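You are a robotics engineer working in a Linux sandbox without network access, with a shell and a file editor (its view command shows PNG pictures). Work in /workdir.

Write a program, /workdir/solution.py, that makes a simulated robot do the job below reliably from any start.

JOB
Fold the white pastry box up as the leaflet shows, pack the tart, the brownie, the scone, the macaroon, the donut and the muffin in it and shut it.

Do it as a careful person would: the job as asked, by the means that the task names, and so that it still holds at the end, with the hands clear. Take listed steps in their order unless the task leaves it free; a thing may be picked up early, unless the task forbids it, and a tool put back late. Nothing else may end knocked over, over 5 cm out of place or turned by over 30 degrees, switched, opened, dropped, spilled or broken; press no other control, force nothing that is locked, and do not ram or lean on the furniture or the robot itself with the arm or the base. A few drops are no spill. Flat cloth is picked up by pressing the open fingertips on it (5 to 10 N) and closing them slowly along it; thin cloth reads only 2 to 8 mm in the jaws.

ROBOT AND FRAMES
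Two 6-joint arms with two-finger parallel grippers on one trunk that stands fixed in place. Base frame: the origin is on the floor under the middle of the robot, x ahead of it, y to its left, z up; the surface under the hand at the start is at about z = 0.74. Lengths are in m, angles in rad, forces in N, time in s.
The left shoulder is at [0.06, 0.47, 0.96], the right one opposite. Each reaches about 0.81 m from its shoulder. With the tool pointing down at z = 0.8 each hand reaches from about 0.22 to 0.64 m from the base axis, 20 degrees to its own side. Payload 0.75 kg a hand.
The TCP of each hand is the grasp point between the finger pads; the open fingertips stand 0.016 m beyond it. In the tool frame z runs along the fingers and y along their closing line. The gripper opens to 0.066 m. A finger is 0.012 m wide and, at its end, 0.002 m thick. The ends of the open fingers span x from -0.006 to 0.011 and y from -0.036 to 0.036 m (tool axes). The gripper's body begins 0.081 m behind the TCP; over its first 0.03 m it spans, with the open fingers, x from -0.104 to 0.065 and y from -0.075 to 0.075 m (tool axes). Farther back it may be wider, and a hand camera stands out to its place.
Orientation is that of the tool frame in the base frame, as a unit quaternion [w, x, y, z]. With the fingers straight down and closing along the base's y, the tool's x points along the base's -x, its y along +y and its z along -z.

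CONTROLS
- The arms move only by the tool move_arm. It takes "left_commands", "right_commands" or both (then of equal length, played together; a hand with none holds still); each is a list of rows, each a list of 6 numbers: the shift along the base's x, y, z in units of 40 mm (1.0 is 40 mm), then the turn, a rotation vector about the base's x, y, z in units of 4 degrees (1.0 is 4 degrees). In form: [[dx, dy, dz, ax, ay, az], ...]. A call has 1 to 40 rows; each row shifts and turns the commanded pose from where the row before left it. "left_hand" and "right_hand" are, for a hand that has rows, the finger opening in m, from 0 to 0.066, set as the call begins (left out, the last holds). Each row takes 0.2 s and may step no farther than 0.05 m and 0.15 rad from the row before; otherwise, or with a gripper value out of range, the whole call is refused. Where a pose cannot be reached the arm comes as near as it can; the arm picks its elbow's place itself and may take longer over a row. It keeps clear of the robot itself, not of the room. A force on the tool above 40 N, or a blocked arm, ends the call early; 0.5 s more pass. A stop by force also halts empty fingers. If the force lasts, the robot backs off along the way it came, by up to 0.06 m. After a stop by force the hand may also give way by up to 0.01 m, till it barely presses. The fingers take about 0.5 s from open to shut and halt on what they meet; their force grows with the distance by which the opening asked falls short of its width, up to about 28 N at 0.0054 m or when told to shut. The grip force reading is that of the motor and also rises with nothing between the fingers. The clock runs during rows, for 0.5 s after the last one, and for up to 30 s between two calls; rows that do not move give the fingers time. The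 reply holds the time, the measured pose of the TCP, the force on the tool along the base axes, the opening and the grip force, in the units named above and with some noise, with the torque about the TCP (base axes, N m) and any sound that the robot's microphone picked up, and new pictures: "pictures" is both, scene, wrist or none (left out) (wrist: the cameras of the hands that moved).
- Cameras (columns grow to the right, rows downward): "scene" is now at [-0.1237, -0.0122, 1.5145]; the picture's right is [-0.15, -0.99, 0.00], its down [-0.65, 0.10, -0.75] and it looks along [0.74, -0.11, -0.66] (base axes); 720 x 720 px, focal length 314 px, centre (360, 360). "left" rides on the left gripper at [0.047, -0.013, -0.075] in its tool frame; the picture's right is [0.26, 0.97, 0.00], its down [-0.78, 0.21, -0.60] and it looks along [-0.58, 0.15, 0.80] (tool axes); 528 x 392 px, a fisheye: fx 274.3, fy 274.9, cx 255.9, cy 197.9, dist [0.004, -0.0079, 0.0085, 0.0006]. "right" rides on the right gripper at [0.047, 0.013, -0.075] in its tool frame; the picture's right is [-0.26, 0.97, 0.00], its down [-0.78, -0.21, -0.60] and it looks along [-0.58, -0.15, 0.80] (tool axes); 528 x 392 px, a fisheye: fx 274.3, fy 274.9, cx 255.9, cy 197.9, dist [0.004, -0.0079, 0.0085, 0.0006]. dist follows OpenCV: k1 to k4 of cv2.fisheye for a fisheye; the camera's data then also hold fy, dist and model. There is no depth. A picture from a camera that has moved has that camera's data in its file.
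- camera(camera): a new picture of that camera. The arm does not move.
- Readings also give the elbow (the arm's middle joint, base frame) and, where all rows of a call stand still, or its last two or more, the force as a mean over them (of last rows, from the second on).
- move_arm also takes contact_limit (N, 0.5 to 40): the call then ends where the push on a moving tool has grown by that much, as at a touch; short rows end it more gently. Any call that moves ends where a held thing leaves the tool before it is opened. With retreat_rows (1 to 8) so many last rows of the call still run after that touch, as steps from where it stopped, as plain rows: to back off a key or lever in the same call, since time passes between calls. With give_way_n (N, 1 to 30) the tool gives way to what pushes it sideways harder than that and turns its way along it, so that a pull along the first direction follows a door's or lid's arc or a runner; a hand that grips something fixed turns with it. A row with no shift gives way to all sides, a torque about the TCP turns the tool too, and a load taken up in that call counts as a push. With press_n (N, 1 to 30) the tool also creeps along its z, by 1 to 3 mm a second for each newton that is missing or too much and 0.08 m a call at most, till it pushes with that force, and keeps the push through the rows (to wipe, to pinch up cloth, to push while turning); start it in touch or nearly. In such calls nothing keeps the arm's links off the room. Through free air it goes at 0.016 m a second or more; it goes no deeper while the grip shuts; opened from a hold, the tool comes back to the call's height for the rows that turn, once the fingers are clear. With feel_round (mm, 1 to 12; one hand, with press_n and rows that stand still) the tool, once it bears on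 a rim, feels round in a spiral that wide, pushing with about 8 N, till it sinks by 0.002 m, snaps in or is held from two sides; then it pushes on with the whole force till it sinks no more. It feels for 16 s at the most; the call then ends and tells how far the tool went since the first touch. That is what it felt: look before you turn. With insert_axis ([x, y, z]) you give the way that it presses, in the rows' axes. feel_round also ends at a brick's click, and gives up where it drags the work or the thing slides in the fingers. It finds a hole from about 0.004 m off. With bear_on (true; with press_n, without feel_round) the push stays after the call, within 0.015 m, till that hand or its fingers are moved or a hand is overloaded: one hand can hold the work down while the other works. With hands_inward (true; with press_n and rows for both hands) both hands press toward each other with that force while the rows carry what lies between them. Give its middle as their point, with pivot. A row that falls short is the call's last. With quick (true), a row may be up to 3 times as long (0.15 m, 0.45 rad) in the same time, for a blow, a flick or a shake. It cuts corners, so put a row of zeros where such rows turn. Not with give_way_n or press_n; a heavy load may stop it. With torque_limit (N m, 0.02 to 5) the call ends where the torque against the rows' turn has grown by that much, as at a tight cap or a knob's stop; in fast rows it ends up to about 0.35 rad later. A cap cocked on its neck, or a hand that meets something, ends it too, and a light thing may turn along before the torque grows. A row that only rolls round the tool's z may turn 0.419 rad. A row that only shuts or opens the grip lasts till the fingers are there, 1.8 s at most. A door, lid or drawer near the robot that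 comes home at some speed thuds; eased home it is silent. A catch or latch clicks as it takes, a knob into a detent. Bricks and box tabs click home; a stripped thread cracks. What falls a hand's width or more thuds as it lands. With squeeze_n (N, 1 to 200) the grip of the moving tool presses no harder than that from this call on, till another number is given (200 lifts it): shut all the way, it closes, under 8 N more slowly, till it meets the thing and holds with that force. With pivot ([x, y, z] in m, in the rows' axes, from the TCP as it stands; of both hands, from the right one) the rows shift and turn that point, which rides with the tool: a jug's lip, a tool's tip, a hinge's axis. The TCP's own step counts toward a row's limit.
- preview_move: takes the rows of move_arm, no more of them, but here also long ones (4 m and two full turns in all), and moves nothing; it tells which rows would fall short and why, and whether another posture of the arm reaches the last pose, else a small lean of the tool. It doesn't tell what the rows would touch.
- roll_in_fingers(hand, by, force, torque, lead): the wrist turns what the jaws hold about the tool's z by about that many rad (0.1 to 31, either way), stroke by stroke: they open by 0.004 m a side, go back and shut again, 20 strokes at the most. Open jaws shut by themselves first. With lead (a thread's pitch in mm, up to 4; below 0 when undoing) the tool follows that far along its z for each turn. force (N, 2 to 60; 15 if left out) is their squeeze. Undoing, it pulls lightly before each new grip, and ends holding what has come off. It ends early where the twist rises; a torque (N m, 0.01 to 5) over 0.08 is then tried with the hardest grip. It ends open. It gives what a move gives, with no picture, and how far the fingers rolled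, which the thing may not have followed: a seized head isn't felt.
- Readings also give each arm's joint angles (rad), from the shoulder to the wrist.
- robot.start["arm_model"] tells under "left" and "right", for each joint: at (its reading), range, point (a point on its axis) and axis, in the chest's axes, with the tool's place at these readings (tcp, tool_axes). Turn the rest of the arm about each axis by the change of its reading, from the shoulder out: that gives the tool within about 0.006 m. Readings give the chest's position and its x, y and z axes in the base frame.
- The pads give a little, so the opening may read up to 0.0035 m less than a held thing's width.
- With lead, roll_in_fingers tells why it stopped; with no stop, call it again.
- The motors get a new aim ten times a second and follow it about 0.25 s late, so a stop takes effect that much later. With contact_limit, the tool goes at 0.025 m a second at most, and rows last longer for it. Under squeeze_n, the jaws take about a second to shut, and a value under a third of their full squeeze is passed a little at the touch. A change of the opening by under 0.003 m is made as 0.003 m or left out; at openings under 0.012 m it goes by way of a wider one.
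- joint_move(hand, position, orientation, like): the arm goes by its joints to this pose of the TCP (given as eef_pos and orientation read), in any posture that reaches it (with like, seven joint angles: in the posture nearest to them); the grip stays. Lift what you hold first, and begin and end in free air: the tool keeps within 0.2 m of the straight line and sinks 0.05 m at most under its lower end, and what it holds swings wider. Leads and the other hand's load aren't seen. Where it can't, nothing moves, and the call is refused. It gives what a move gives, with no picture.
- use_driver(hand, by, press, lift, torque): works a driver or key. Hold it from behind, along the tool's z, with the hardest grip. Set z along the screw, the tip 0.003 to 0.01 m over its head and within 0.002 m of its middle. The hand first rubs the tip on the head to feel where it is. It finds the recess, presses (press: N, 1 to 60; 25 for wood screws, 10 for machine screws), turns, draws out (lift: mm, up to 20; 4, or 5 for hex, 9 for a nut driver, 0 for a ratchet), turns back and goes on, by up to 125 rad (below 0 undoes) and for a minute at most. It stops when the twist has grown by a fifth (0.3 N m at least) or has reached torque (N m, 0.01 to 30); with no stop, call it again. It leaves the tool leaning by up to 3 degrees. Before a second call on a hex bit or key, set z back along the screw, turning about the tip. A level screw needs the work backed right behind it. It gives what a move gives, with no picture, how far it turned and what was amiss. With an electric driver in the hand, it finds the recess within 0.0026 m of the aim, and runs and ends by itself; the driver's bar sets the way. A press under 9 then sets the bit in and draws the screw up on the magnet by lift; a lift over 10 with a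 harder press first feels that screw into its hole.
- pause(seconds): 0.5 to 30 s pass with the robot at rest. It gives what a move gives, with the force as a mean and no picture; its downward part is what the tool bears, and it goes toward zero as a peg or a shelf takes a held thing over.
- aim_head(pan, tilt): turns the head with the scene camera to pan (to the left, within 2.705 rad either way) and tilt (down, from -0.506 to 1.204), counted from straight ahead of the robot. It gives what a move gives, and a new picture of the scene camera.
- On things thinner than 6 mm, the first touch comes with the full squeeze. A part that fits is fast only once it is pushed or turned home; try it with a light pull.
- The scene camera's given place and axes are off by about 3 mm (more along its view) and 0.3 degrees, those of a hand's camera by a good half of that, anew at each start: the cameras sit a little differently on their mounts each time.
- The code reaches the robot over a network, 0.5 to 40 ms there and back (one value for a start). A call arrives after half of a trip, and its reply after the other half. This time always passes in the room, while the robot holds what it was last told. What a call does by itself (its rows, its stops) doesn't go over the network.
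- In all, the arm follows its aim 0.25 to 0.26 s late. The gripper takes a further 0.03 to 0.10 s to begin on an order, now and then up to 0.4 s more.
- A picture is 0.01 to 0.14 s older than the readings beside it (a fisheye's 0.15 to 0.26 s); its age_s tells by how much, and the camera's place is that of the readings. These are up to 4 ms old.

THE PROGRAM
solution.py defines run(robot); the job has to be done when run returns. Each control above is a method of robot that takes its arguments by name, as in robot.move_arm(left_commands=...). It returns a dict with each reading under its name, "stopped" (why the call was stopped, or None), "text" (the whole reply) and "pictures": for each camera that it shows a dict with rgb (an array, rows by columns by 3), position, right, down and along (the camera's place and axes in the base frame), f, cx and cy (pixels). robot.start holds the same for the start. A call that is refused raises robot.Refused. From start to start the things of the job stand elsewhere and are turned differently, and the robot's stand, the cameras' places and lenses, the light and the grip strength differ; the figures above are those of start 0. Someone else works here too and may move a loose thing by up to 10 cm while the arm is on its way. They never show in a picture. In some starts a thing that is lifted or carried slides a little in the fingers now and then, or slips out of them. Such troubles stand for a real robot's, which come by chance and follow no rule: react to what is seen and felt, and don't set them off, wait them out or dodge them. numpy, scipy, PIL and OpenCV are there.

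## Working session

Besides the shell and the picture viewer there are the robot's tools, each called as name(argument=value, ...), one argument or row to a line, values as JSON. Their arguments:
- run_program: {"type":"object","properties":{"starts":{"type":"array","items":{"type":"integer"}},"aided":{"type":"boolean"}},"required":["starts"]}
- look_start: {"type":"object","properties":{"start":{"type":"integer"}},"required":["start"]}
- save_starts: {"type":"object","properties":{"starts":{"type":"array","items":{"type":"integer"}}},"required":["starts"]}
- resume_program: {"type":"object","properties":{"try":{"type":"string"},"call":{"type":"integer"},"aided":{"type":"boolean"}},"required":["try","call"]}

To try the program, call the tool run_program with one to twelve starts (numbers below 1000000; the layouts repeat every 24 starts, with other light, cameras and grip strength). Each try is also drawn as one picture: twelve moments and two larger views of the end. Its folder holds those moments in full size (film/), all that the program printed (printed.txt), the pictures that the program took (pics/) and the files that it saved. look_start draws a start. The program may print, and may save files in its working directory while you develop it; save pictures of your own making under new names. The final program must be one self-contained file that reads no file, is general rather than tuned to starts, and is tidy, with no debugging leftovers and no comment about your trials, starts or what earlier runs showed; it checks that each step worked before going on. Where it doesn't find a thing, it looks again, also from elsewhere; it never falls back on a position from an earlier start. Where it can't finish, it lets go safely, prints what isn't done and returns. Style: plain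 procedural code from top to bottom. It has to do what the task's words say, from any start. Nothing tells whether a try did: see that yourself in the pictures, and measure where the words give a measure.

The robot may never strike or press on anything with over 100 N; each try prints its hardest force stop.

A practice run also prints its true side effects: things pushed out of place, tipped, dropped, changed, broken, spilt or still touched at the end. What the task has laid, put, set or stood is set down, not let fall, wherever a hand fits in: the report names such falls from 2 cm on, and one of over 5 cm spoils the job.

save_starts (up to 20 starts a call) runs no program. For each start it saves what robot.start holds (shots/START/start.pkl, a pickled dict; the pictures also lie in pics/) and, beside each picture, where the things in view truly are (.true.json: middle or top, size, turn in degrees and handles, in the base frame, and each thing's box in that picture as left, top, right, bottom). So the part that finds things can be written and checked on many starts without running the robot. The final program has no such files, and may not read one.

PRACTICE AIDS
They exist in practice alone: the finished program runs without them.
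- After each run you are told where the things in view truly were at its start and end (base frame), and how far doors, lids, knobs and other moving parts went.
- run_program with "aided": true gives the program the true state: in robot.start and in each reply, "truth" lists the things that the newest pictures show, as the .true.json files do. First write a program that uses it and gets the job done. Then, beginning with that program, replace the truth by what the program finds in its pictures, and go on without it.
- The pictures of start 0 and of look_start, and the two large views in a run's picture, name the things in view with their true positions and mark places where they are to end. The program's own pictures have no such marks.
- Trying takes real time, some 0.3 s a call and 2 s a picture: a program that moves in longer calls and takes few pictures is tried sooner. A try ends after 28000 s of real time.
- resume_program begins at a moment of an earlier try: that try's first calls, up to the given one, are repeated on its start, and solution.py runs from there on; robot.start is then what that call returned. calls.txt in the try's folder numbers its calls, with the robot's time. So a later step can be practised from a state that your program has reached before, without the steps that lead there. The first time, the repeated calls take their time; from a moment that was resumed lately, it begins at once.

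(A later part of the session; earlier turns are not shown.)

```bash
cd /workdir && cat dev/p1_core.py dev/p2_model.py
```

```text
"""Fold the white pastry box, pack the six pastries and shut the lid."""
from itertools import product

import cv2
import numpy as np
from scipy.ndimage import map_coordinates
from scipy.optimize import least_squares
from scipy.spatial.transform import Rotation

HANDS = ('left', 'right')
TABLE = 0.74
CARD = 0.0015
UP = np.array([0.0, 0.0, 1.0])

state = {}


class GiveUp(Exception):
    """A step cannot be finished; the text says which."""


# ---------------------------------------------------------------- geometry

def turn(axis, degrees):
    axis = np.asarray(axis, float)
    return Rotation.from_rotvec(axis / np.linalg.norm(axis) * np.radians(degrees)).as_matrix()


def about_z(a):
    c, s = np.cos(a), np.sin(a)
    return np.array([[c, -s, 0.0], [s, c, 0.0], [0.0, 0.0, 1.0]])


def about_y(a):
    c, s = np.cos(a), np.sin(a)
    return np.array([[c, 0.0, s], [0.0, 1.0, 0.0], [-s, 0.0, c]])


def rotvec(matrix):
    return Rotation.from_matrix(matrix).as_rotvec()


def from_rotvec(vector):
    return Rotation.from_rotvec(vector).as_matrix()


def unit(v):
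    v = np.asarray(v, float)
    return v / np.maximum(np.linalg.norm(v, axis=-1, keepdims=True), 1e-12)


def wrap(angle):
    return (angle + np.pi) % (2 * np.pi) - np.pi


# ---------------------------------------------------------------- arm kinematics

SHOULDER = {'left': np.array([0.06, 0.47, 0.96]), 'right': np.array([0.06, -0.47, 0.96])}
JOINT_SIGN = {'left': np.array([-1, 1, 1, -1, 1, -1]), 'right': np.ones(6)}
UPPER_ARM, ELBOW_BEND, FOREARM, WRIST_TO_TCP = 0.30594, 0.1974, 0.3, 0.1998
JOINT_LOW = np.array([-3.0, -1.78, 0.2, -3.0, -1.8, -3.0])
JOINT_HIGH = np.array([3.0, 1.17, 3.05, 3.0, 2.15, 3.0])


def chain(hand, q):
    """Tool position and axes, and a point on and the direction of each joint's axis."""
    waist = about_z(q[0])
    shoulder = SHOULDER[hand]
    elbow = shoulder + UPPER_ARM * (waist @ about_y(q[1] + ELBOW_BEND))[:, 2]
    forearm = waist @ about_y(q[1] + q[2])
    wrist = elbow + FOREARM * forearm[:, 2]
    rolled = forearm @ about_z(q[3])
    tool = rolled @ about_y(q[4]) @ about_z(q[5])
    points = np.array([shoulder, shoulder, elbow, wrist, wrist, wrist])
    axes = np.array([waist[:, 2], waist[:, 1], waist[:, 1], forearm[:, 2], rolled[:, 1], tool[:, 2]])
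    return wrist + WRIST_TO_TCP * tool[:, 2], tool, points, axes


def forward(hand, q):
    return chain(hand, q)[:2]


def jacobian(hand, q):
    tcp, _, points, axes = chain(hand, q)
    return np.vstack([np.cross(axes, tcp - points).T, axes.T])


def inverse(hand, tcp, tool, near=None):
    """Joint angles for a pose; the wrist is bent the way that lies nearest to `near`."""
    w = tcp - WRIST_TO_TCP * tool[:, 2] - SHOULDER[hand]
    d = min(np.linalg.norm(w), UPPER_ARM + FOREARM - 1e-5)
    lean = np.arctan2(np.hypot(w[0], w[1]), w[2])
    a = np.arccos((UPPER_ARM ** 2 + d * d - FOREARM ** 2) / (2 * UPPER_ARM * d))
    b = np.arccos((FOREARM ** 2 + d * d - UPPER_ARM ** 2) / (2 * FOREARM * d))
    waist, shoulder = np.arctan2(w[1], w[0]), lean - a - ELBOW_BEND
    m = (about_z(waist) @ about_y(lean + b)).T @ tool
    q = np.array([waist, shoulder, lean + b - shoulder, np.arctan2(m[1, 2], m[0, 2]),
                  np.arccos(np.clip(m[2, 2], -1, 1)), np.arctan2(m[2, 1], -m[2, 0])])
    if near is None:
        return q
    options = [near + wrap(x - near) for x in (q, q + [0, 0, 0, np.pi, -2 * q[4], np.pi])]
    return min(options, key=lambda x: np.abs(x - near).sum())


def gravity_torque(hand, q):
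    _, tool, points, axes = chain(hand, q)
    shoulder, elbow, wrist = points[0], points[2], points[3]
    weights = ((7.8, 0.4 * shoulder + 0.6 * elbow, 2), (2.9, 0.6 * elbow + 0.4 * wrist, 3),
               (4.9, 0.15 * elbow + 0.85 * wrist, 4), (7.8, wrist + 0.1 * tool[:, 2], 6))
    torque = np.zeros(6)
    for weight, centre, joints in weights:
        arm = centre - points[:joints]
        torque[:joints] += weight * (arm[:, 0] * axes[:joints, 1] - arm[:, 1] * axes[:joints, 0])
    return torque


def read_joints(reply, hand):
    w, x, y, z = reply[hand + '_orientation']
    near = np.array(reply[hand + '_joint angles'])[[0, 1, 3, 4, 5, 6]] * JOINT_SIGN[hand]
    return inverse(hand, np.array(reply[hand + '_eef_pos']), Rotation.from_quat([x, y, z, w]).as_matrix(), near)


# ---------------------------------------------------------------- cameras

def make_view(reply, camera):
    picture = reply['pictures'][camera]
    view = {'camera': camera, 'rgb': picture['rgb'].astype(np.float32),
            'focal': np.array([picture['f'], picture.get('fy', picture['f'])]),
            'centre': np.array([picture['cx'], picture['cy']]),
            'dist': picture.get('dist'),
            'pos': np.array(picture['position']),
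            'axes': np.array([picture['right'], picture['down'], picture['along']]),
            'joints': {hand: read_joints(reply, hand) for hand in HANDS},
            'opening': {hand: reply[hand + '_grip_width'] for hand in HANDS}}
    view['given'] = (view['pos'], view['axes'])
    return view


def to_pixels(view, points):
    c = (np.asarray(points) - view['pos']) @ view['axes'].T
    if view['dist'] is None:
        return view['centre'] + view['focal'] * c[..., :2] / np.maximum(c[..., 2:], 1e-3)
    r = np.maximum(np.hypot(c[..., 0], c[..., 1]), 1e-9)
    t = np.minimum(np.arctan2(r, c[..., 2]), 1.6)
    k = view['dist']
    bent = t * (1 + t ** 2 * (k[0] + t ** 2 * (k[1] + t ** 2 * (k[2] + t ** 2 * k[3]))))
    return view['centre'] + view['focal'] * c[..., :2] * (bent / r)[..., None]


def to_rays(view, pixels):
    n = (np.asarray(pixels, float) - view['centre']) / view['focal']
    if view['dist'] is None:
        return unit(np.concatenate([n, np.ones_like(n[..., :1])], -1)) @ view['axes']
    bent = np.maximum(np.linalg.norm(n, axis=-1, keepdims=True), 1e-9)
    k, t = view['dist'], bent
    for _ in range(6):
        t = bent / (1 + t ** 2 * (k[0] + t ** 2 * (k[1] + t ** 2 * (k[2] + t ** 2 * k[3]))))
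    return np.concatenate([n / bent * np.sin(t), np.cos(t)], -1) @ view['axes']


def on_level(view, pixels, z):
    rays = to_rays(view, pixels)
    return view['pos'] + rays * (z - view['pos'][2]) / np.minimum(rays[..., 2:], -1e-3)


def sample(image, pixels, order=1):
    return map_coordinates(image, [pixels[..., 1], pixels[..., 0]], order=order)


def picture_normals(view, points, along, outward):
    """Pixels of edge points, and unit normals of the edges in the picture that point outward."""
    pixels = to_pixels(view, points)
    normals = unit(to_pixels(view, points + 0.0005 * along) - pixels)[:, ::-1] * [1, -1]
    side = ((to_pixels(view, points + 0.0005 * outward) - pixels) * normals).sum(1)
    return pixels, normals * np.where(side < 0, -1, 1)[:, None]


def peak(scores, offsets):
    """Place and height of the highest score of each row, and whether it lies inside the row."""
    best = scores.argmax(1)
    k = np.clip(best, 1, scores.shape[1] - 2)
    rows = np.arange(len(k))
    before, here, after = scores[rows, k - 1], scores[rows, k], scores[rows, k + 1]
    bend = np.minimum(before - 2 * here + after, -1e-6)
    return offsets[k] + np.clip(0.5 * (before - after) / bend, -1, 1) * (offsets[1] - offsets[0]), here, best == k

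# ---------------------------------------------------------------- the box
# Box frame: origin in the middle of the floor, +y toward the lid, z up from the table.
# A panel: parent, a point on its crease, the way it reaches from there, its outline when flat.

SIDE_X, EAR_Y, END_Y, WALL = 0.101, 0.102, 0.1045, 0.052
LID_X, LID_START, LID_END = 0.0975, 0.1565, 0.3585


def rectangle(half_width, y0, y1):
    return [(-half_width, y0), (half_width, y0), (half_width, y1), (-half_width, y1)]


def build_panels():
    panels = {
        'floor': (None, (0, 0), (0, 1), rectangle(SIDE_X, -END_Y, END_Y)),
        'front': ('floor', (0, -END_Y), (0, -1), rectangle(0.1015, -END_Y, -0.1565)),
        'top': ('front', (0, -0.1565), (0, -1), rectangle(0.0995, -0.1565, -0.1612)),
        'inner': ('top', (0, -0.1612), (0, -1), rectangle(0.099, -0.1612, -0.2105)),
        'back': ('floor', (0, END_Y), (0, 1), rectangle(0.1015, END_Y, LID_START)),
        'lid': ('back', (0, LID_START), (0, 1), rectangle(LID_X, LID_START, LID_END)),
        'flap': ('lid', (0, LID_END), (0, 1), [(-0.095, LID_END), (0.095, LID_END), (0.081, 0.4025), (-0.081, 0.4025)]),
    }
    for s, tag in ((-1, '-'), (1, '+')):
        shapes = {
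            'side': ('floor', (SIDE_X, 0), (1, 0), [(SIDE_X, -EAR_Y), (0.153, -EAR_Y), (0.153, EAR_Y), (SIDE_X, EAR_Y)]),
            'front ear': ('side' + tag, (0.127, -EAR_Y), (0, -1),
                          [(0.103, -EAR_Y), (0.153, -EAR_Y), (0.153, -0.14), (0.142, -0.16), (0.103, -0.16)]),
            'back ear': ('side' + tag, (0.127, EAR_Y), (0, 1),
                         [(0.103, EAR_Y), (0.153, EAR_Y), (0.153, 0.138), (0.142, 0.1585), (0.103, 0.1585)]),
            'wing': ('lid', (LID_X, 0.258), (1, 0),
                     [(LID_X, 0.162), (LID_X, 0.353), (0.1405, 0.337), (0.1405, 0.21), (0.125, 0.182), (0.11, 0.167)]),
        }
        for name, (parent, crease, reach, outline) in shapes.items():
            panels[name + tag] = (parent, (s * crease[0], crease[1]), (s * reach[0], reach[1]),
                                  [(s * x, y) for x, y in outline])
    return panels


PANELS = build_panels()
HINGES = [name for name in PANELS if name != 'floor']


def inside_outline(outline, points):
    """Whether flat points lie in a convex outline."""
    a = np.array(outline)
    edge = np.roll(a, -1, 0) - a
    rel = points[..., None, :] - a
    cross = edge[:, 0] * rel[..., 1] - edge[:, 1] * rel[..., 0]
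    return (cross >= 0).all(-1) | (cross <= 0).all(-1)


def build_marks(spacing=0.006):
    """Points along the panels' outlines: panel, place, direction, outward normal, and the panel
    that lies beyond the point on the flat blank, if there is one."""
    marks = []
    for name, (parent, crease, reach, outline) in PANELS.items():
        corners = np.array(outline)
        for a, b in zip(corners, np.roll(corners, -1, 0)):
            length = np.linalg.norm(b - a)
            along = (b - a) / length
            normal = np.array([along[1], -along[0]])
            normal *= np.sign(normal @ (a - corners.mean(0)))
            for d in np.arange(0.004, length - 0.003, spacing):
                p = a + along * d
                beyond = [n for n in PANELS if n != name and inside_outline(PANELS[n][3], p + normal * 0.004)]
                marks.append((name, p, along, normal, beyond[0] if beyond else ''))
    return {key: np.array([m[i] for m in marks]) for i, key in enumerate(('panel', 'at', 'along', 'out', 'beyond'))}


MARKS = build_marks()


def panel_frames(box, angles):
    """Rotation and shift of each panel, from the flat blank to the base frame."""
    frames = {'floor': (about_z(box[2]), np.array([box[0], box[1], TABLE + CARD / 2]))}
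    for name, angle in zip(HINGES, angles):
        parent, crease, reach, _ = PANELS[name]
        axis, pivot = np.array([reach[1], -reach[0], 0.0]), np.array([crease[0], crease[1], 0.0])
        k = np.array([[0, 0, axis[1]], [0, 0, -axis[0]], [-axis[1], axis[0], 0.0]])
        fold = np.eye(3) + np.sin(angle) * k + (1 - np.cos(angle)) * k @ k
        rotation, shift = frames[parent]
        frames[name] = (rotation @ fold, shift + rotation @ (pivot - fold @ pivot))
    return frames


def place_marks(frames, chosen, key='at'):
    placed = np.zeros((len(chosen), 3))
    names = MARKS['panel'][chosen]
    for name in set(names):
        rotation, shift = frames[name]
        mine = names == name
        placed[mine] = MARKS[key][chosen[mine]] @ rotation[:, :2].T + (shift if key == 'at' else 0)
    return placed


# ---------------------------------------------------------------- what is known, and how well
# One vector holds the arms' joint offsets and camera tilts, the scene camera's error,
# the box's pose, its crease angles, and the chance error of the picture at hand.

ARM = {'left': np.arange(0, 14), 'right': np.arange(14, 28)}
SCENE, BOX, CHANCE = np.arange(28, 34), np.arange(34, 37), np.arange(37, 43)
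CREASE = {name: 43 + i for i, name in enumerate(HINGES)}
CREASES = np.array(list(CREASE.values()))


def start_estimate():
    spread = np.full(43 + len(HINGES), 0.002)
    for hand in HANDS:
        spread[ARM[hand]] = [0.02, 0.015, 0.015, 0.05, 0.05, 0.05] + [0.004] * 3 + [0.0015] * 3 + [0.001, 0.002]
    spread[SCENE] = [0.004] * 3 + [0.006] * 3
    state['x'], state['cov'] = np.zeros(len(spread)), np.diag(spread ** 2)


def loosen(indices, spread):
    state['cov'][indices, indices] += np.square(spread)


def reset(indices, value, spread):
    state['x'][indices] = value
    state['cov'][indices, :] = 0
    state['cov'][:, indices] = 0
    state['cov'][indices, indices] = np.square(spread)


def joint_error(hand, q, x):
    error = x[ARM[hand]][:6].copy()
    error[1:3] += x[ARM[hand]][12:14] * (gravity_torque(hand, q)[1:3] - [6.0, 3.5])
    return error


def true_pose(hand, q, x=None):
    x = state['x'] if x is None else x
    tcp, tool = forward(hand, q + joint_error(hand, q, x))
    return tcp + x[ARM[hand]][9:12], tool


def joints_for(hand, tcp, tool, near):
    x = state['x']
    q = inverse(hand, tcp - x[ARM[hand]][9:12], tool, near)
    return q - joint_error(hand, q, x)


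def place_camera(view, x):
    """Put the view's camera where the estimate x has it."""
    camera = view['camera']
    if camera == 'scene':
        pos, axes = view['given'][0] + x[SCENE[:3]], view['given'][1] @ from_rotvec(x[SCENE[3:]]).T
    else:
        tcp, tool = true_pose(camera, view['joints'][camera], x)
        mount_pos, mount_axes = state['mount'][camera]
        pos, axes = tcp + tool @ mount_pos, mount_axes @ from_rotvec(x[ARM[camera]][6:9]).T @ tool.T
    view['pos'], view['axes'] = pos + x[CHANCE[:3]], axes @ from_rotvec(x[CHANCE[3:]]).T


def finger_edges(opening):
    """Points on the outline of the two fingertips in the tool frame, with direction and outward side."""
    points, along, outward = [], [], []
    for s in (1, -1):
        near, far = np.array([0.0093, s * (opening / 2 - 0.0002), 0.016]), np.array([-0.0009, s * (opening / 2 - 0.0002), 0.016])
        edges = ((near, far, (0, 0, 1), 0.25, 0.75), (near, near + [0.0046, s * 0.0181, -0.03], (1, s, 0), 0.1, 0.7),
                 (far, far + [-0.0106, s * 0.0028, -0.03], (-1, -s, 0), 0.1, 0.7))
        for a, b, side, first, last in edges:
            for t in np.linspace(first, last, 9):
                points.append(a + t * (b - a))
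                along.append(unit(b - a))
                outward.append(side)
    return np.array(points), np.array(along), np.array(outward, float)


def find_mount(view):
    """The hand camera's pose in the tool frame, from where it sees its own open fingertips."""
    hand = view['camera']
    tcp, tool = forward(hand, view['joints'][hand])
    nominal = tool.T @ (view['given'][0] - tcp)
    local = dict(view, pos=nominal, axes=view['given'][1] @ tool)
    grey = cv2.GaussianBlur(np.sqrt(view['rgb'].mean(2)), (0, 0), 0.7)
    points, along, outward = finger_edges(view['opening'][hand])
    shift = np.zeros(3)
    for reach in (14, 9, 5, 3, 2):
        local['pos'] = nominal + shift
        pixels, normals = picture_normals(local, points, along, outward)
        offsets = np.arange(-reach, reach + 0.1, 0.5)
        line = pixels[:, None] + offsets[:, None] * normals[:, None]
        offset, height, good = peak(sample(grey, line + normals[:, None]) - sample(grey, line - normals[:, None]), offsets)
        good &= height > 1
        seen = pixels + offset[:, None] * normals

        def misfit(s):
            local['pos'] = nominal + s
            return np.r_[((to_pixels(local, points) - seen) * normals).sum(1)[good], s / 0.004]

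        shift = least_squares(misfit, shift, loss='cauchy', f_scale=max(0.5, reach / 5), x_scale=0.001).x
    return nominal + shift, local['axes']


def prepare(view):
    """Filtered pictures: card against wood, plain brightness, and where no dark thing is near."""
    if 'card' not in view:
        logs = np.log(view['rgb'] + 8)
        blur = 0.6 if view['camera'] == 'scene' else 0.9
        grey = view['rgb'].mean(2)
        view['card'] = cv2.GaussianBlur(view['rgb'][..., 2] - 0.6 * view['rgb'][..., 0], (0, 0), blur)
        view['grey'] = cv2.GaussianBlur(logs.mean(2), (0, 0), blur)
        view['level'] = np.percentile(grey, 90)
        view['card'] *= 200 / view['level']
        light = (cv2.GaussianBlur(grey, (0, 0), 1) > 0.4 * view['level']).astype(np.uint8)
        view['clear'] = cv2.erode(light, np.ones((3, 3) if view['camera'] == 'scene' else (7, 7)),
                                  borderType=cv2.BORDER_CONSTANT, borderValue=0)
    return view


def hidden_by_box(view, frames, points, margin=0.004):
    """Whether a panel lies between the camera and each point."""
    hidden = np.zeros(len(points), bool)
    back = view['pos'] - points
    length = np.linalg.norm(back, axis=1)
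    for name, (rotation, shift) in frames.items():
        start, way = (points - shift) @ rotation, back @ rotation
        t = -start[:, 2] / np.where(np.abs(way[:, 2]) < 1e-9, 1e-9, way[:, 2])
        hidden |= (t * length > margin) & (t < 1) & inside_outline(PANELS[name][3], start[:, :2] + t[:, None] * way[:, :2])
    return hidden


def backed_by_box(view, frames, points, out):
    """Whether the camera sees more card just outside each edge point."""
    rays = unit(points - view['pos'])
    return hidden_by_box(view, frames, points + 0.4 * rays + 0.008 * (out - rays * (out * rays).sum(1, keepdims=True)), 0.0)


def measure_marks(view, x, reach):
    """Look for the box's edges and creases within `reach` pixels of where x puts them."""
    place_camera(view, x)
    frames = panel_frames(x[BOX], x[CREASES])
    everything = np.arange(len(MARKS['panel']))
    points = place_marks(frames, everything)
    along, out = place_marks(frames, everything, 'along'), place_marks(frames, everything, 'out')
    pixels, normals = picture_normals(view, points, along, out)
    rays = unit(points - view['pos'])
    usable = (rays @ view['axes'][2] > 0.3) & ~hidden_by_box(view, frames, points)
    child = np.array([n != '' and PANELS[n][0] == p for p, n in zip(MARKS['panel'], MARKS['beyond'])])
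    bend = np.array([abs(x[CREASE[n]]) if c else 9.0 for c, n in zip(child, MARKS['beyond'])])
    valley = child & (bend < 0.1) & ~np.isin(MARKS['beyond'], ('top', 'inner', 'front'))
    outline = ~backed_by_box(view, frames, points, out)
    offsets = np.arange(-reach, reach + 0.1, 0.5)
    line = pixels[:, None] + offsets[:, None] * normals[:, None]
    n = normals[:, None]
    step = sample(view['card'], line - n) - sample(view['card'], line + n)
    width = np.clip(0.005 * view['focal'][0] / np.linalg.norm(points - view['pos'], axis=1), 2, 8)[:, None, None]
    dip = np.minimum(sample(view['grey'], line - width * n), sample(view['grey'], line + width * n)) - sample(view['grey'], line)
    scores = np.where(outline[:, None], step / 8, dip / 0.012) * sample(view['clear'], line, 0)
    offset, height, good = peak(scores, offsets)
    wanted = usable & (sample(view['clear'], pixels, 0) > 0) & (outline | (valley & (reach <= 5)))
    chosen = np.flatnonzero(wanted & good & (height > 1))
    seen = (pixels + offset[:, None] * normals)[chosen]
    return chosen, seen, normals[chosen], np.where(outline, 1.0, 2.0)[chosen], wanted


def fit_view(view, reaches=(8, 5, 3, 2), first=None):
    """Refine the estimate with one picture. Returns which marks were wanted and which were met."""
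    prepare(view)
    scene = view['camera'] == 'scene'
    reset(CHANCE, 0, [0.0005] * 3 + [0.001] * 3 if scene else [0.0006] * 3 + [0.002] * 3)
    prior, information = state['x'].copy(), np.linalg.inv(state['cov'])
    x = prior.copy() if first is None else first.copy()
    free = [i for i in CREASES if state['cov'][i, i] > 0.01 ** 2]
    active = np.r_[SCENE if scene else ARM[view['camera']], BOX, CHANCE, free].astype(int)
    for reach in reaches:
        chosen, seen, normals, noise, wanted = measure_marks(view, x, reach)

        def misfit(y):
            place_camera(view, y)
            pixels = to_pixels(view, place_marks(panel_frames(y[BOX], y[CREASES]), chosen))
            return ((pixels - seen) * normals).sum(1) / noise

        residual = misfit(x)
        slope = np.zeros((len(chosen), len(x)))
        for i in active:
            y = x.copy()
            y[i] += 1e-5
            slope[:, i] = (misfit(y) - residual) / 1e-5
        change = np.zeros(len(x))
        for scale in (max(0.7, reach / 2), max(0.7, reach / 3), max(0.6, reach / 5), max(0.5, reach / 6)):
            weight = 1 / (1 + ((residual + slope @ change) / scale) ** 2) / 2.0 ** 2
            total = information + slope.T @ (slope * weight[:, None])
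            change = np.linalg.solve(total, information @ (prior - x) - slope.T @ (weight * residual))
        x = x + change
    met = np.zeros(len(wanted), bool)
    met[chosen[np.abs(misfit(x)) < 1.2]] = True
    place_camera(view, x)
    view['fit'] = (x, np.linalg.inv(total))
    view['wanted'], view['met'] = wanted, met
    return met.sum(), met.sum() / max(wanted.sum(), 1)


def accept(view):
    state['x'], state['cov'] = view['fit'][0].copy(), view['fit'][1].copy()
    state['x'][CHANCE] = 0


def edge_field(view, blur):
    """Gradient of the card picture, blurred, with strong edges capped and dark things left out."""
    card = prepare(view)['card']
    gradient = np.stack([cv2.Sobel(card, cv2.CV_32F, 1, 0), cv2.Sobel(card, cv2.CV_32F, 0, 1)], -1) / 8
    size = np.linalg.norm(gradient, axis=-1, keepdims=True)
    gradient *= view['clear'][..., None] * np.clip(size - 2, 0, 6) / np.maximum(size, 1e-6) / 6
    return cv2.GaussianBlur(gradient, (0, 0), blur)


def rough_aim(view):
    """Turn a hand camera's view until the blank's outline meets the picture's edges."""
    x = state['x'].copy()
    x[CHANCE] = 0
    place_camera(view, x)
    frames = panel_frames(x[BOX], x[CREASES])
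    rim = np.flatnonzero(MARKS['beyond'] == '')
    points = place_marks(frames, rim)
    _, normals = picture_normals(view, points, place_marks(frames, rim, 'along'), place_marks(frames, rim, 'out'))
    field = edge_field(view, 3.5)
    steps = np.radians(np.arange(-9, 9.1, 1.2))
    turns = np.stack(np.meshgrid(steps, steps, steps[1::2]), -1).reshape(-1, 3) @ view['axes']
    pixels = to_pixels(view, view['pos'] + np.einsum('kji,nj->kni', from_rotvec(turns), points - view['pos']))
    score = -(sample(field[..., 0], pixels, 0) * normals[:, 0] + sample(field[..., 1], pixels, 0) * normals[:, 1]).sum(1)
    x[CHANCE[3:]] = turns[score.argmax()]
    return x


def search_box(view, span=0.12, swing=30):
    """The estimate with the box moved to where its outline, as it is folded now, meets the picture best."""
    x = state['x'].copy()
    x[CHANCE] = 0
    place_camera(view, x)
    frames, everything = panel_frames(x[BOX], x[CREASES]), np.arange(len(MARKS['panel']))
    points, along, out = (place_marks(frames, everything, key) for key in ('at', 'along', 'out'))
    rim = np.flatnonzero(~hidden_by_box(view, frames, points) & ~backed_by_box(view, frames, points, out))[::2]
    field, middle = edge_field(view, 1.6), np.r_[x[BOX[:2]], 0]
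    steps = np.arange(-span, span + 0.001, 0.006)
    shifts = np.stack(np.meshgrid(steps, steps, [0.0]), -1).reshape(-1, 3)
    best = (-np.inf, None)
    for yaw in np.radians(np.arange(-swing, swing + 0.1, 2.0)):
        spin = about_z(yaw).T
        turned = middle + (points[rim] - middle) @ spin
        normals = picture_normals(view, turned, along[rim] @ spin, out[rim] @ spin)[1]
        pixels = to_pixels(view, turned + shifts[:, None])
        score = -(sample(field[..., 0], pixels, 0) * normals[:, 0] + sample(field[..., 1], pixels, 0) * normals[:, 1]).sum(1)
        best = max(best, (score.max(), np.r_[shifts[score.argmax(), :2], yaw]), key=lambda b: b[0])
    x[BOX] += best[1]
    return x


def find_blank(view):
    """Search the whole table for the flat blank's outline; returns its pose and the match's score."""
    cell, low = 0.005, np.array([-0.35, -0.9])
    grid = np.stack(np.meshgrid(np.arange(300), np.arange(400), indexing='ij'), -1) * cell + low
    points = np.dstack([grid, np.full(grid.shape[:2], TABLE)])
    pixels = to_pixels(view, points)
    ahead = (points - view['pos']) @ view['axes'][2] > 0.05
    prepare(view)
    field = edge_field({'card': sample(view['card'], pixels), 'clear': sample(view['clear'], pixels, 0) * ahead}, 1.0)
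    rim = MARKS['beyond'] == ''
    best = (-np.inf, None)
    for yaw in np.radians(np.arange(-180, 180, 2.0)):
        rotation = about_z(yaw)[:2, :2]
        cells, normals = np.round(MARKS['at'][rim] @ rotation.T / cell).astype(int), MARKS['out'][rim] @ rotation.T
        score = np.zeros((120, 220), np.float32)
        for (i, j), (nx, ny) in zip(cells[::2] + 90, normals[::2].astype(np.float32)):
            window = field[i:i + 120, j:j + 220]
            score -= window[..., 1] * nx + window[..., 0] * ny
        i, j = np.unravel_index(score.argmax(), score.shape)
        if score[i, j] > best[0]:
            best = (score[i, j], np.r_[grid[i + 90, j + 90], yaw])
    return best[1], best[0]
```

```bash
cd /workdir && cat dev/p3_move.py dev/p4_plan.py dev/p5_hold.py
```

```text
# ---------------------------------------------------------------- moving the arms
# The joints sag and stick. Each command is therefore led by the sag, and by the friction band
# in the direction of travel; both are trimmed from what free moves really did.

SAG = np.array([0.0, 0.0038, 0.0017, 0.0, 0.02, 0.0])
BAND_FIXED = np.array([0.0025, 0.004, 0.007, 0.0025, 0.0025, 0.0025])
BAND_PER_LOAD = np.array([0.0, 0.002, 0.0, 0.0, 0.0, 0.0])
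STIFFNESS = np.array([150.0, 265.0, 230.0, 50.0, 130.0, 20.0])
TIP = np.array([0.004, 0.0, 0.016])
OPEN = 0.066


def start_arms(robot):
    state['robot'], state['reply'], state['arm'], state['sounds'] = robot, robot.start, {}, ''
    for hand in HANDS:
        state['arm'][hand] = {'q': read_joints(robot.start, hand), 'opening': OPEN, 'trim': np.zeros((6, 2)),
                              'doubt': np.tile(np.diag([0.004 ** 2, 0.002 ** 2]), (6, 1, 1))}
        state['arm'][hand]['doubt'][1, 1, 1] = 0.004 ** 2
        forget_aim(hand)


def forget_aim(hand):
    """After a stop the robot holds each arm where it is; the command is then known only roughly."""
    arm = state['arm'][hand]
    arm['aim'] = forward(hand, arm['q'] - 0.85 * SAG * gravity_torque(hand, arm['q']))
    arm['goal'], arm['push'], arm['exact'] = pose_now(hand), np.zeros(6), False
    arm['trim'][:, 0] = 0
    arm['doubt'][:, 0, 0] += 0.006 ** 2


def fix_aim(hand):
    """Give a hand in free air its present command anew, so that this is known exactly."""
    arm = state['arm'][hand]
    x, y, z, w = Rotation.from_matrix(arm['aim'][1]).as_quat()
    take_reply(state['robot'].joint_move(hand=hand, position=arm['aim'][0].tolist(), orientation=[w, x, y, z],
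                                         like=list(state['reply'][hand + '_joint angles'])))
    arm['goal'], arm['exact'] = pose_now(hand), True
    arm['trim'][:, 0] = 0
    arm['doubt'][:, 0, :] = arm['doubt'][:, :, 0] = 0
    arm['doubt'][:, 0, 0] = 0.004 ** 2


def pose_now(hand):
    return true_pose(hand, state['arm'][hand]['q'])


def tip_now(hand, point=TIP):
    tcp, tool = pose_now(hand)
    return tcp + tool @ point


def tool_axes(heading, toward=None, lean=0.0):
    """Fingers down with the camera facing `heading` (rad), then tipped by `lean` degrees toward a direction."""
    tool = about_z(heading) @ np.diag([-1.0, 1.0, -1.0])
    return tool if not lean else turn(np.cross(toward, UP), lean) @ tool


def tip_pose(place, tool, point=TIP):
    """The pose that puts a point of the tool at a place."""
    return np.asarray(place) - tool @ point, tool


def fill_in(start, poses, step, degrees):
    rows = []
    for tcp, tool in poses:
        swing = rotvec(tool @ start[1].T)
        tip0, tip1 = start[0] + start[1] @ TIP, tcp + tool @ TIP
        n = max(1, int(np.ceil(max(np.linalg.norm(tip1 - tip0) / step, np.degrees(np.linalg.norm(swing)) / degrees) - 1e-6)))
        for k in range(1, n + 1):
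            rows.append(tip_pose(tip0 + (tip1 - tip0) * k / n, from_rotvec(swing * k / n) @ start[1]))
        start = (tcp, tool)
    return rows


def pressing(force, point=TIP, way=-UP):
    """A push of so many newtons along a direction, given at a point of the tool."""
    return np.r_[force * np.asarray(way, float), point]


def push_torque(hand, q, push):
    lever = forward(hand, q)[1] @ push[3:]
    return jacobian(hand, q).T @ np.r_[push[:3], np.cross(lever, push[:3])]


def sag_and_band(hand, q, torque=0.0):
    load, trim = gravity_torque(hand, q), state['arm'][hand]['trim']
    band = BAND_FIXED + BAND_PER_LOAD * np.abs(load - torque) + trim[:, 1]
    return trim[:, 0] - SAG * load + torque / STIFFNESS, np.maximum(band, 0.001)


def plan_rows(hand, poses, push):
    """Rows that make the arm pass through the poses while its push changes to `push`;
    and for each row its joints, travel sides and aim."""
    arm = state['arm'][hand]
    q, aim = arm['q'], arm['aim']
    lead, band = sag_and_band(hand, q, push_torque(hand, q, arm['push']))
    side = np.clip((inverse(hand, *aim, q) - q - lead) / band, -1, 1)
    plan = []
    for k, (tcp, tool) in enumerate(poses):
        wanted = joints_for(hand, tcp, tool, q)
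        side = np.clip(side + (wanted - q) / (0.004 if push[:3].any() else 0.0015), -1, 1)
        q = wanted
        share = min(1.0, (k + 1) / min(3, len(poses)))
        lead, band = sag_and_band(hand, q, share * push_torque(hand, q, push) + (1 - share) * push_torque(hand, q, arm['push']))
        target = forward(hand, q + lead + side * band)
        shift, swing = target[0] - aim[0], rotvec(target[1] @ aim[1].T)
        scale = min(1.0, 0.048 / max(np.linalg.norm(shift), 1e-9), 0.145 / max(np.linalg.norm(swing), 1e-9))
        row = np.round(np.r_[shift / 0.04, np.degrees(swing) / 4] * scale, 3)
        aim = (aim[0] + row[:3] * 0.04, from_rotvec(np.radians(row[3:] * 4)) @ aim[1])
        plan.append((row.tolist(), q, side, aim))
    return plan


def learn_friction(hand, wanted, side):
    arm = state['arm'][hand]
    for j in np.flatnonzero(np.abs(side) > 0.9):
        h = np.array([1.0, side[j]])
        gain = arm['doubt'][j] @ h / (h @ arm['doubt'][j] @ h + 0.004 ** 2)
        arm['trim'][j] += gain * np.clip(wanted[j] - arm['q'][j], -0.03, 0.03)
        arm['doubt'][j] -= np.outer(gain, h @ arm['doubt'][j])


def take_reply(reply):
    state['reply'] = reply
    state['sounds'] += ' '.join(line for line in reply['text'].split('\n') if 'click' in line or 'thud' in line)
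    for hand in HANDS:
        if hand + '_eef_pos' in reply:
            state['arm'][hand]['q'] = read_joints(reply, hand)
    return reply


def move(paths, grip=None, push=None, step=0.022, degrees=5.0, touching=(), wait=0, look=False, **options):
    """Take the hands in `paths` through their poses. `push` holds what hands press with, `touching`
    names others that may bear on something. Returns False if the robot stopped or fell short."""
    push = {hand: (push or {}).get(hand, np.zeros(6)) for hand in paths}
    poses = {hand: fill_in(state['arm'][hand]['goal'], path, step, degrees) for hand, path in paths.items()}
    count = max(len(p) for p in poses.values()) + wait + (1 if look else 0)
    plans = {hand: plan_rows(hand, p + p[-1:] * (count - len(p)), push[hand]) for hand, p in poses.items()}
    for hand, opening in (grip or {}).items():
        options[hand + '_hand'] = state['arm'][hand]['opening'] = opening
    for first in range(0, count, 40):
        last = min(first + 40, count)
        rows = {hand + '_commands': [entry[0] for entry in plan[first:last]] for hand, plan in plans.items()}
        reply = take_reply(state['robot'].move_arm(pictures='wrist' if look and last == count else 'none', **rows, **options))
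        short = 'out of reach' in reply['text'] or 'short by' in reply['text']
        for hand, plan in plans.items():
            arm = state['arm'][hand]
            arm['aim'], arm['goal'] = plan[last - 1][3], poses[hand][min(last, len(poses[hand])) - 1]
            arm['push'] = push[hand]
            arm['doubt'][:, 0, 0] += 0.0007 ** 2 + 0.003 ** 2 * min(1.0, np.abs(plan[last - 1][1] - plan[first][1])[:3].sum())
        if reply['stopped'] or short:
            for hand in HANDS if reply['stopped'] else plans:
                forget_aim(hand)
            return False
    for hand, plan in plans.items():
        if hand not in touching and not push[hand][:3].any():
            learn_friction(hand, *plan[-1][1:3])
    return True


def snapshot(camera):
    reply = dict(state['reply'], **state['robot'].camera(camera=camera))
    return make_view(take_reply(reply), camera)


def box_point(x, y, z=0.0):
    """A place given in the box frame, z from the table."""
    box = state['x'][BOX]
    return about_z(box[2]) @ [x, y, z] + [box[0], box[1], TABLE]


def box_way(x, y, z=0.0):
    return about_z(state['x'][BOX[2]]) @ np.array([x, y, z], float)


def in_box(place):
    box = state['x'][BOX]
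    return (np.asarray(place) - [box[0], box[1], TABLE]) @ about_z(box[2])


def box_heading(degrees):
    return state['x'][BOX[2]] + np.radians(degrees)


# ---------------------------------------------------------------- reach and clearance

PLATFORM_FRONT, PLATFORM_TOP = 0.172, 0.835
REST = {'left': (0.27, 0.43, 1.02), 'right': (0.27, -0.43, 1.02)}


def strain(hand, tcp, tool):
    """How near poses are to the arm's limits: 0 is easy, over 1 is not to be used."""
    w = tcp - WRIST_TO_TCP * tool[..., 2] - SHOULDER[hand]
    reach = np.linalg.norm(w, axis=-1)
    slope, crook = np.arctan2(np.hypot(w[..., 0], w[..., 1]), w[..., 2]), np.arccos(np.minimum(reach / 0.605, 1))
    pitch, shoulder = slope + crook, slope - crook - ELBOW_BEND
    waist = np.arctan2(w[..., 1], w[..., 0])
    across = np.stack([-np.sin(waist), np.cos(waist), 0 * waist], -1)
    forearm = np.stack([np.sin(pitch) * np.cos(waist), np.sin(pitch) * np.sin(waist), np.cos(pitch)], -1)
    m = np.stack([np.cross(across, forearm), across, forearm], -2) @ tool
    roll, bend = np.arctan2(m[..., 1, 2], m[..., 0, 2]), np.arccos(np.clip(m[..., 2, 2], -1, 1))
    spin = np.arctan2(m[..., 2, 1], -m[..., 2, 0])
    terms = [(reach - 0.52) / 0.072, (0.24 - reach) / 0.08, (0.6 - bend) / 0.35, (bend - 1.75) / 0.3,
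             (np.abs(roll) - 1.9) / 0.8, (np.abs(spin) - 2.2) / 0.65, (np.abs(waist) - 1.7) / 0.5, (shoulder - 0.93) / 0.2]
    return np.maximum(np.max(terms, 0), 0)


def hand_balls(opening):
    """Balls (x, y, z, radius) in the tool frame that cover the hand; the first six are the fingers' ends."""
    balls = [(x, s * (opening / 2 + y), z, r) for x, y, z, r in
             ((0.003, 0.003, 0.006, 0.007), (0.001, 0.007, -0.009, 0.012), (-0.001, 0.013, -0.03, 0.019),
              (-0.003, 0.016, -0.058, 0.027)) for s in (1, -1)]
    balls += [(0.0, y, -0.097, 0.025) for y in (-0.058, -0.029, 0.0, 0.029, 0.058)]
    balls += [(-0.05, 0.0, -0.115, 0.028), (-0.08, 0.0, -0.108, 0.031), (0.04, 0.0, -0.097, 0.026)]
    return np.array(balls + [(0.0, 0.0, z, 0.042) for z in (-0.135, -0.17, -0.205)])


def placed_balls(tcp, tool, opening):
    balls = hand_balls(opening)
    return tcp[..., None, :] + balls[:, :3] @ np.swapaxes(tool, -1, -2), balls[:, 3]


def arm_balls(hand, pose, opening):
    centres, radii = placed_balls(*pose, opening)
    elbow, wrist = chain(hand, inverse(hand, *pose))[2][2:4]
    return np.vstack([centres, np.linspace(wrist, elbow, 6)]), np.r_[radii, np.full(6, 0.05)]


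def gap_between(one, other):
    distance = np.linalg.norm(one[0][..., :, None, :] - other[0], axis=-1)
    return (distance - one[1][:, None] - other[1]).min((-1, -2))


def gap_to_room(balls):
    """Clearance of a hand's body from the table, and of all of it from the robot's platform."""
    centres, radii = balls
    table = (centres[..., 6:, 2] - radii[6:] - TABLE).min(-1)
    outside = np.maximum(centres[..., [0, 2]] - [PLATFORM_FRONT, PLATFORM_TOP], 0)
    return np.minimum(table, (np.linalg.norm(outside, axis=-1) - radii).min(-1))


def standing_card():
    """The edges of the box that stand clear of the table, as balls."""
    points = place_marks(panel_frames(state['x'][BOX], state['x'][CREASES]), np.arange(0, len(MARKS['panel']), 2))
    points = points[points[:, 2] > TABLE + 0.02]
    return points, np.zeros(len(points))


def trouble_of(hand, poses, opening=OPEN, avoid=None, things=None):
    """How near some poses come to the arm's limits, the room, the other hand and some things; over 1 is too near."""
    tcp, tool = np.array([pose[0] for pose in poses]), np.array([pose[1] for pose in poses])
    balls = placed_balls(tcp, tool, opening)
    trouble = np.maximum(strain(hand, tcp, tool), (0.025 - gap_to_room(balls)) / 0.02)
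    if avoid is not None:
        trouble = np.maximum(trouble, (0.05 - gap_between(balls, avoid)) / 0.032)
    if things is not None and len(things[1]):
        trouble = np.maximum(trouble, (0.016 - gap_between(balls, things)) / 0.014)
    return trouble.max()


def swept_balls(hand, poses, opening):
    balls = [arm_balls(hand, pose, opening) for pose in poses]
    return np.vstack([b[0] for b in balls]), np.concatenate([b[1] for b in balls])


def in_the_way(hand):
    """The balls of the other arm as it stands."""
    arm = state['arm'][other(hand)]
    return arm_balls(other(hand), arm['goal'], arm['opening'])


def best_of(hand, options, poses_of, dislike, opening=OPEN, avoid=None, things=None):
    """The option whose poses suit the hand best, and its trouble."""
    best = (np.inf, None, None)
    for option in sorted(options, key=lambda o: dislike(*o)):
        if dislike(*option) >= best[0]:
            break
        trouble = trouble_of(hand, poses_of(*option), opening, avoid, things)
        best = min(best, (trouble ** 2 + 5 * (trouble > 1) + dislike(*option), option, trouble), key=lambda b: b[0])
    return best[1:]


def raised(pose, height):
    """The pose lifted till the lowest part of the hand is at least `height` over the table."""
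    centres, radii = placed_balls(*pose, OPEN)
    lowest = min((centres[:, 2] - radii).min(), (pose[0] + pose[1] @ TIP)[2])
    return pose[0] + UP * max(0.0, TABLE + height - lowest), pose[1]


def route(hand, pose, height, retreat):
    """Poses that lead up, across by the joints, and to just over the given pose.
    On the way across, the waist swings outward by `retreat`."""
    start = raised(state['arm'][hand]['goal'], height)
    first, last = inverse(hand, *start, state['arm'][hand]['q']), inverse(hand, *raised(pose, height))
    count = int((np.abs(last - first).max() + 2 * retreat) / 0.125) + 1
    outward = np.array([retreat if hand == 'left' else -retreat, 0, 0, 0, 0, 0])
    steps = [first + (last - first) * t + outward * min(1, 4 * t, 4 - 4 * t) for t in np.linspace(0, 1, count + 1)]
    poses = [raised(forward(hand, q), height) for q in steps]
    return [raised(p, PLATFORM_TOP + 0.025 - TABLE) if gap_to_room(placed_balls(*p, OPEN)) < 0.015 else p for p in poses]


def other(hand):
    return HANDS[1 - HANDS.index(hand)]


def rest_pose(hand):
    return np.array(REST[hand]), tool_axes(0.0)


def travel(hand, pose, height=0.08, **options):
    """Take a hand through free air to a pose, by a way that keeps clear of the other arm."""
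    avoid, best = in_the_way(hand), (-np.inf, None)
    for retreat, extra in ((0, 0), (0.2, 0), (0, 0.08), (0.4, 0), (0.4, 0.08), (0.7, 0.08)):
        poses = route(hand, pose, height + extra, retreat)
        gaps = [gap_between(arm_balls(hand, p, OPEN), avoid) for p in poses]
        best = max(best, (min(gaps), poses), key=lambda b: b[0])
        if min(gaps) >= min(0.04, gaps[0], gaps[-1]):
            break
    return move({hand: best[1] + [pose]}, step=0.04, degrees=8.0, **options)

# ---------------------------------------------------------------- holding and sliding the box

def lowest_corner(tool, y):
    """The corner of a fingertip that meets a level surface first."""
    slope = np.clip(-tool[2, 0] / 0.05, -1, 1)
    return np.array([0.004 + 0.005 * slope, y, 0.016])


def jaws(hand):
    return state['reply'][hand + '_grip_width'], state['reply'][hand + '_finger_force']


def hold_pose(place, heading, lean):
    tool = tool_axes(heading, about_z(heading)[:, 0], lean)
    return tip_pose(place, tool, lowest_corner(tool, 0.0))


def plan_hold(hand, places, avoid=None):
    """The best pose for pressing both open fingertips on one of some places of the box, the first ones preferred."""
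    def pose(index, swing, lean):
        place = box_point(*places[index])
        away = place - SHOULDER[hand]
        return hold_pose(place, np.arctan2(away[1], away[0]) + swing, lean)

    option, trouble = best_of(hand, product(range(len(places)), np.radians(np.arange(-45, 46, 15)), range(5, 51, 5)),
                              lambda *o: [pose(*o)],
                              lambda index, swing, lean: 0.03 * index + 0.3 * swing ** 2 + ((lean - 38) / 70) ** 2,
                              OPEN, avoid, standing_card())
    return pose(*option), trouble


def hold(hand, pose, force=18):
    travel(hand, (pose[0] + 0.012 * UP, pose[1]), grip={hand: OPEN}, squeeze_n=200)
    move({hand: [pose]}, push={hand: pressing(force, lowest_corner(pose[1], 0.0))}, step=0.004, wait=1)


def is_pressing(hand):
    return bool(state['arm'][hand]['push'][:3].any())


def hold_for(worker, poses, opening, places):
    """Have the other hand hold the box down at one of the places, clear of the worker's poses."""
    hand, avoid = other(worker), swept_balls(worker, poses, opening)
    if is_pressing(hand) and gap_between(in_the_way(worker), avoid) > 0.03:
        return
    pose, trouble = plan_hold(hand, places, avoid)
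    print('   hold',in_box(pose[0])*1000,trouble,gap_between(arm_balls(hand,pose,OPEN),avoid))
    if is_pressing(hand):
        lift_off(hand)
    if gap_between(arm_balls(hand, raised(pose, 0.06), OPEN), in_the_way(hand)) < 0.03:
        travel(worker, rest_pose(worker))
    hold(hand, pose)


def look_close(hand, moved=0.005):
    """Fit the box to the picture that came with the hand's last move."""
    view = make_view(state['reply'], hand)
    loosen(BOX, [moved, moved, 4 * moved])
    before=state['x'][BOX].copy()
    count, share = fit_view(view, (16, 10, 6, 4, 3, 2))
    if count >= 15 and share > 0.4:
        accept(view)
    print('   look',count,'%.2f'%share,'step',(state['x'][BOX]-before)*1000,'vs truth',truth_error())
    return view


def family(name):
    """A panel and all that hang on it."""
    return [name] + [n for child in PANELS if PANELS[child][0] == name for n in family(child)]


def judge_crease(hand, name, candidates):
    """Which of some angles (degrees) of a crease the hand's last picture bears out."""
    view, best = make_view(state['reply'], hand), (-np.inf, None, None)
    mine = np.isin(MARKS['panel'], family(name))
    loosen(BOX, [0.005, 0.005, 0.02])
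    for angle in candidates:
        reset([CREASE[name]], np.radians(angle), 0.1)
        count = fit_view(view, (12, 8, 5, 3, 2))[0]
        score = count + 2 * (view['met'] & mine).sum() - (view['wanted'] & mine).sum()
        print('   judge',name,angle,count,(view['met'] & mine).sum(),(view['wanted'] & mine).sum(),np.degrees(view['fit'][0][CREASE[name]]).round(),'true',ang(name))
        best = max(best, (score, angle, view['fit']), key=lambda b: b[0])
    accept({'fit': best[2]})
    return best[1]


def look_over(moved=0.01, bent=()):
    """Fit the box, and the angles of the creases named, to a new picture of the scene camera."""
    view = snapshot('scene')
    loosen(BOX, [moved, moved, 4 * moved])
    loosen([CREASE[name] for name in bent], 0.15)
    share = fit_view(view, (8, 5, 3, 2, 2))[1]
    if share < 0.8:
        near = view['fit']
        loosen(BOX, [0.1, 0.1, 0.4])
        wide = fit_view(view, (5, 3, 2, 2), search_box(view))[1]
        view['fit'] = view['fit'] if wide > share + 0.03 else near
        share = max(share, wide)
    accept(view)
    print(state['calls'],'over',parts(state['reply']),'share %.2f'%share,state['x'][BOX]*1000,truth_error(),[round(np.degrees(state['x'][CREASE[n]])) for n in bent])
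    return share


def lift_off(hand, height=0.03):
    tcp, tool = state['arm'][hand]['goal']
    move({hand: [(tcp + 0.004 * UP, tool)]}, step=0.002, touching=(hand,))
    move({hand: [(tcp + height * UP, tool)]})


def slide_box(hand, target, force=10):
    """Slide the box to a new pose under the fingertips that hold it."""
    start, (tcp, tool) = state['x'][BOX].copy(), state['arm'][hand]['goal']
    change = np.r_[target[:2] - start[:2], wrap(target[2] - start[2])]
    poses = []
    for share in np.linspace(0.1, 1, 10):
        swing = about_z(change[2] * share)
        poses.append((swing @ (tcp - [*start[:2], 0]) + [*(start[:2] + share * change[:2]), 0], swing @ tool))
    point, way = lowest_corner(tool, 0.0), unit(poses[-1][0] - tcp)
    move({hand: poses}, push={hand: pressing(force, point, 0.3 * way - UP)}, step=0.01, degrees=3)
    state['x'][BOX] = start + change
    loosen(BOX, [0.004, 0.004, 0.03])


def shift_aim(hand, shifts, **options):
    """Plain rows: the command shifts by these vectors, with nothing added for sag or friction."""
    rows = [np.round(np.r_[np.asarray(shift) / 0.04, 0, 0, 0], 3).tolist() for shift in shifts]
    arm = state['arm'][hand]
    reply = take_reply(state['robot'].move_arm(**{hand + '_commands': rows}, **options))
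    arm['aim'], arm['goal'] = (arm['aim'][0] + np.sum(rows, 0)[:3] * 0.04, arm['aim'][1]), pose_now(hand)
    arm['opening'] = options.get(hand + '_hand', arm['opening'])
    return reply


def set_jaws(hand, opening, squeeze=200, rows=3):
    return shift_aim(hand, np.zeros((rows, 3)), squeeze_n=squeeze, **{hand + '_hand': opening})
```

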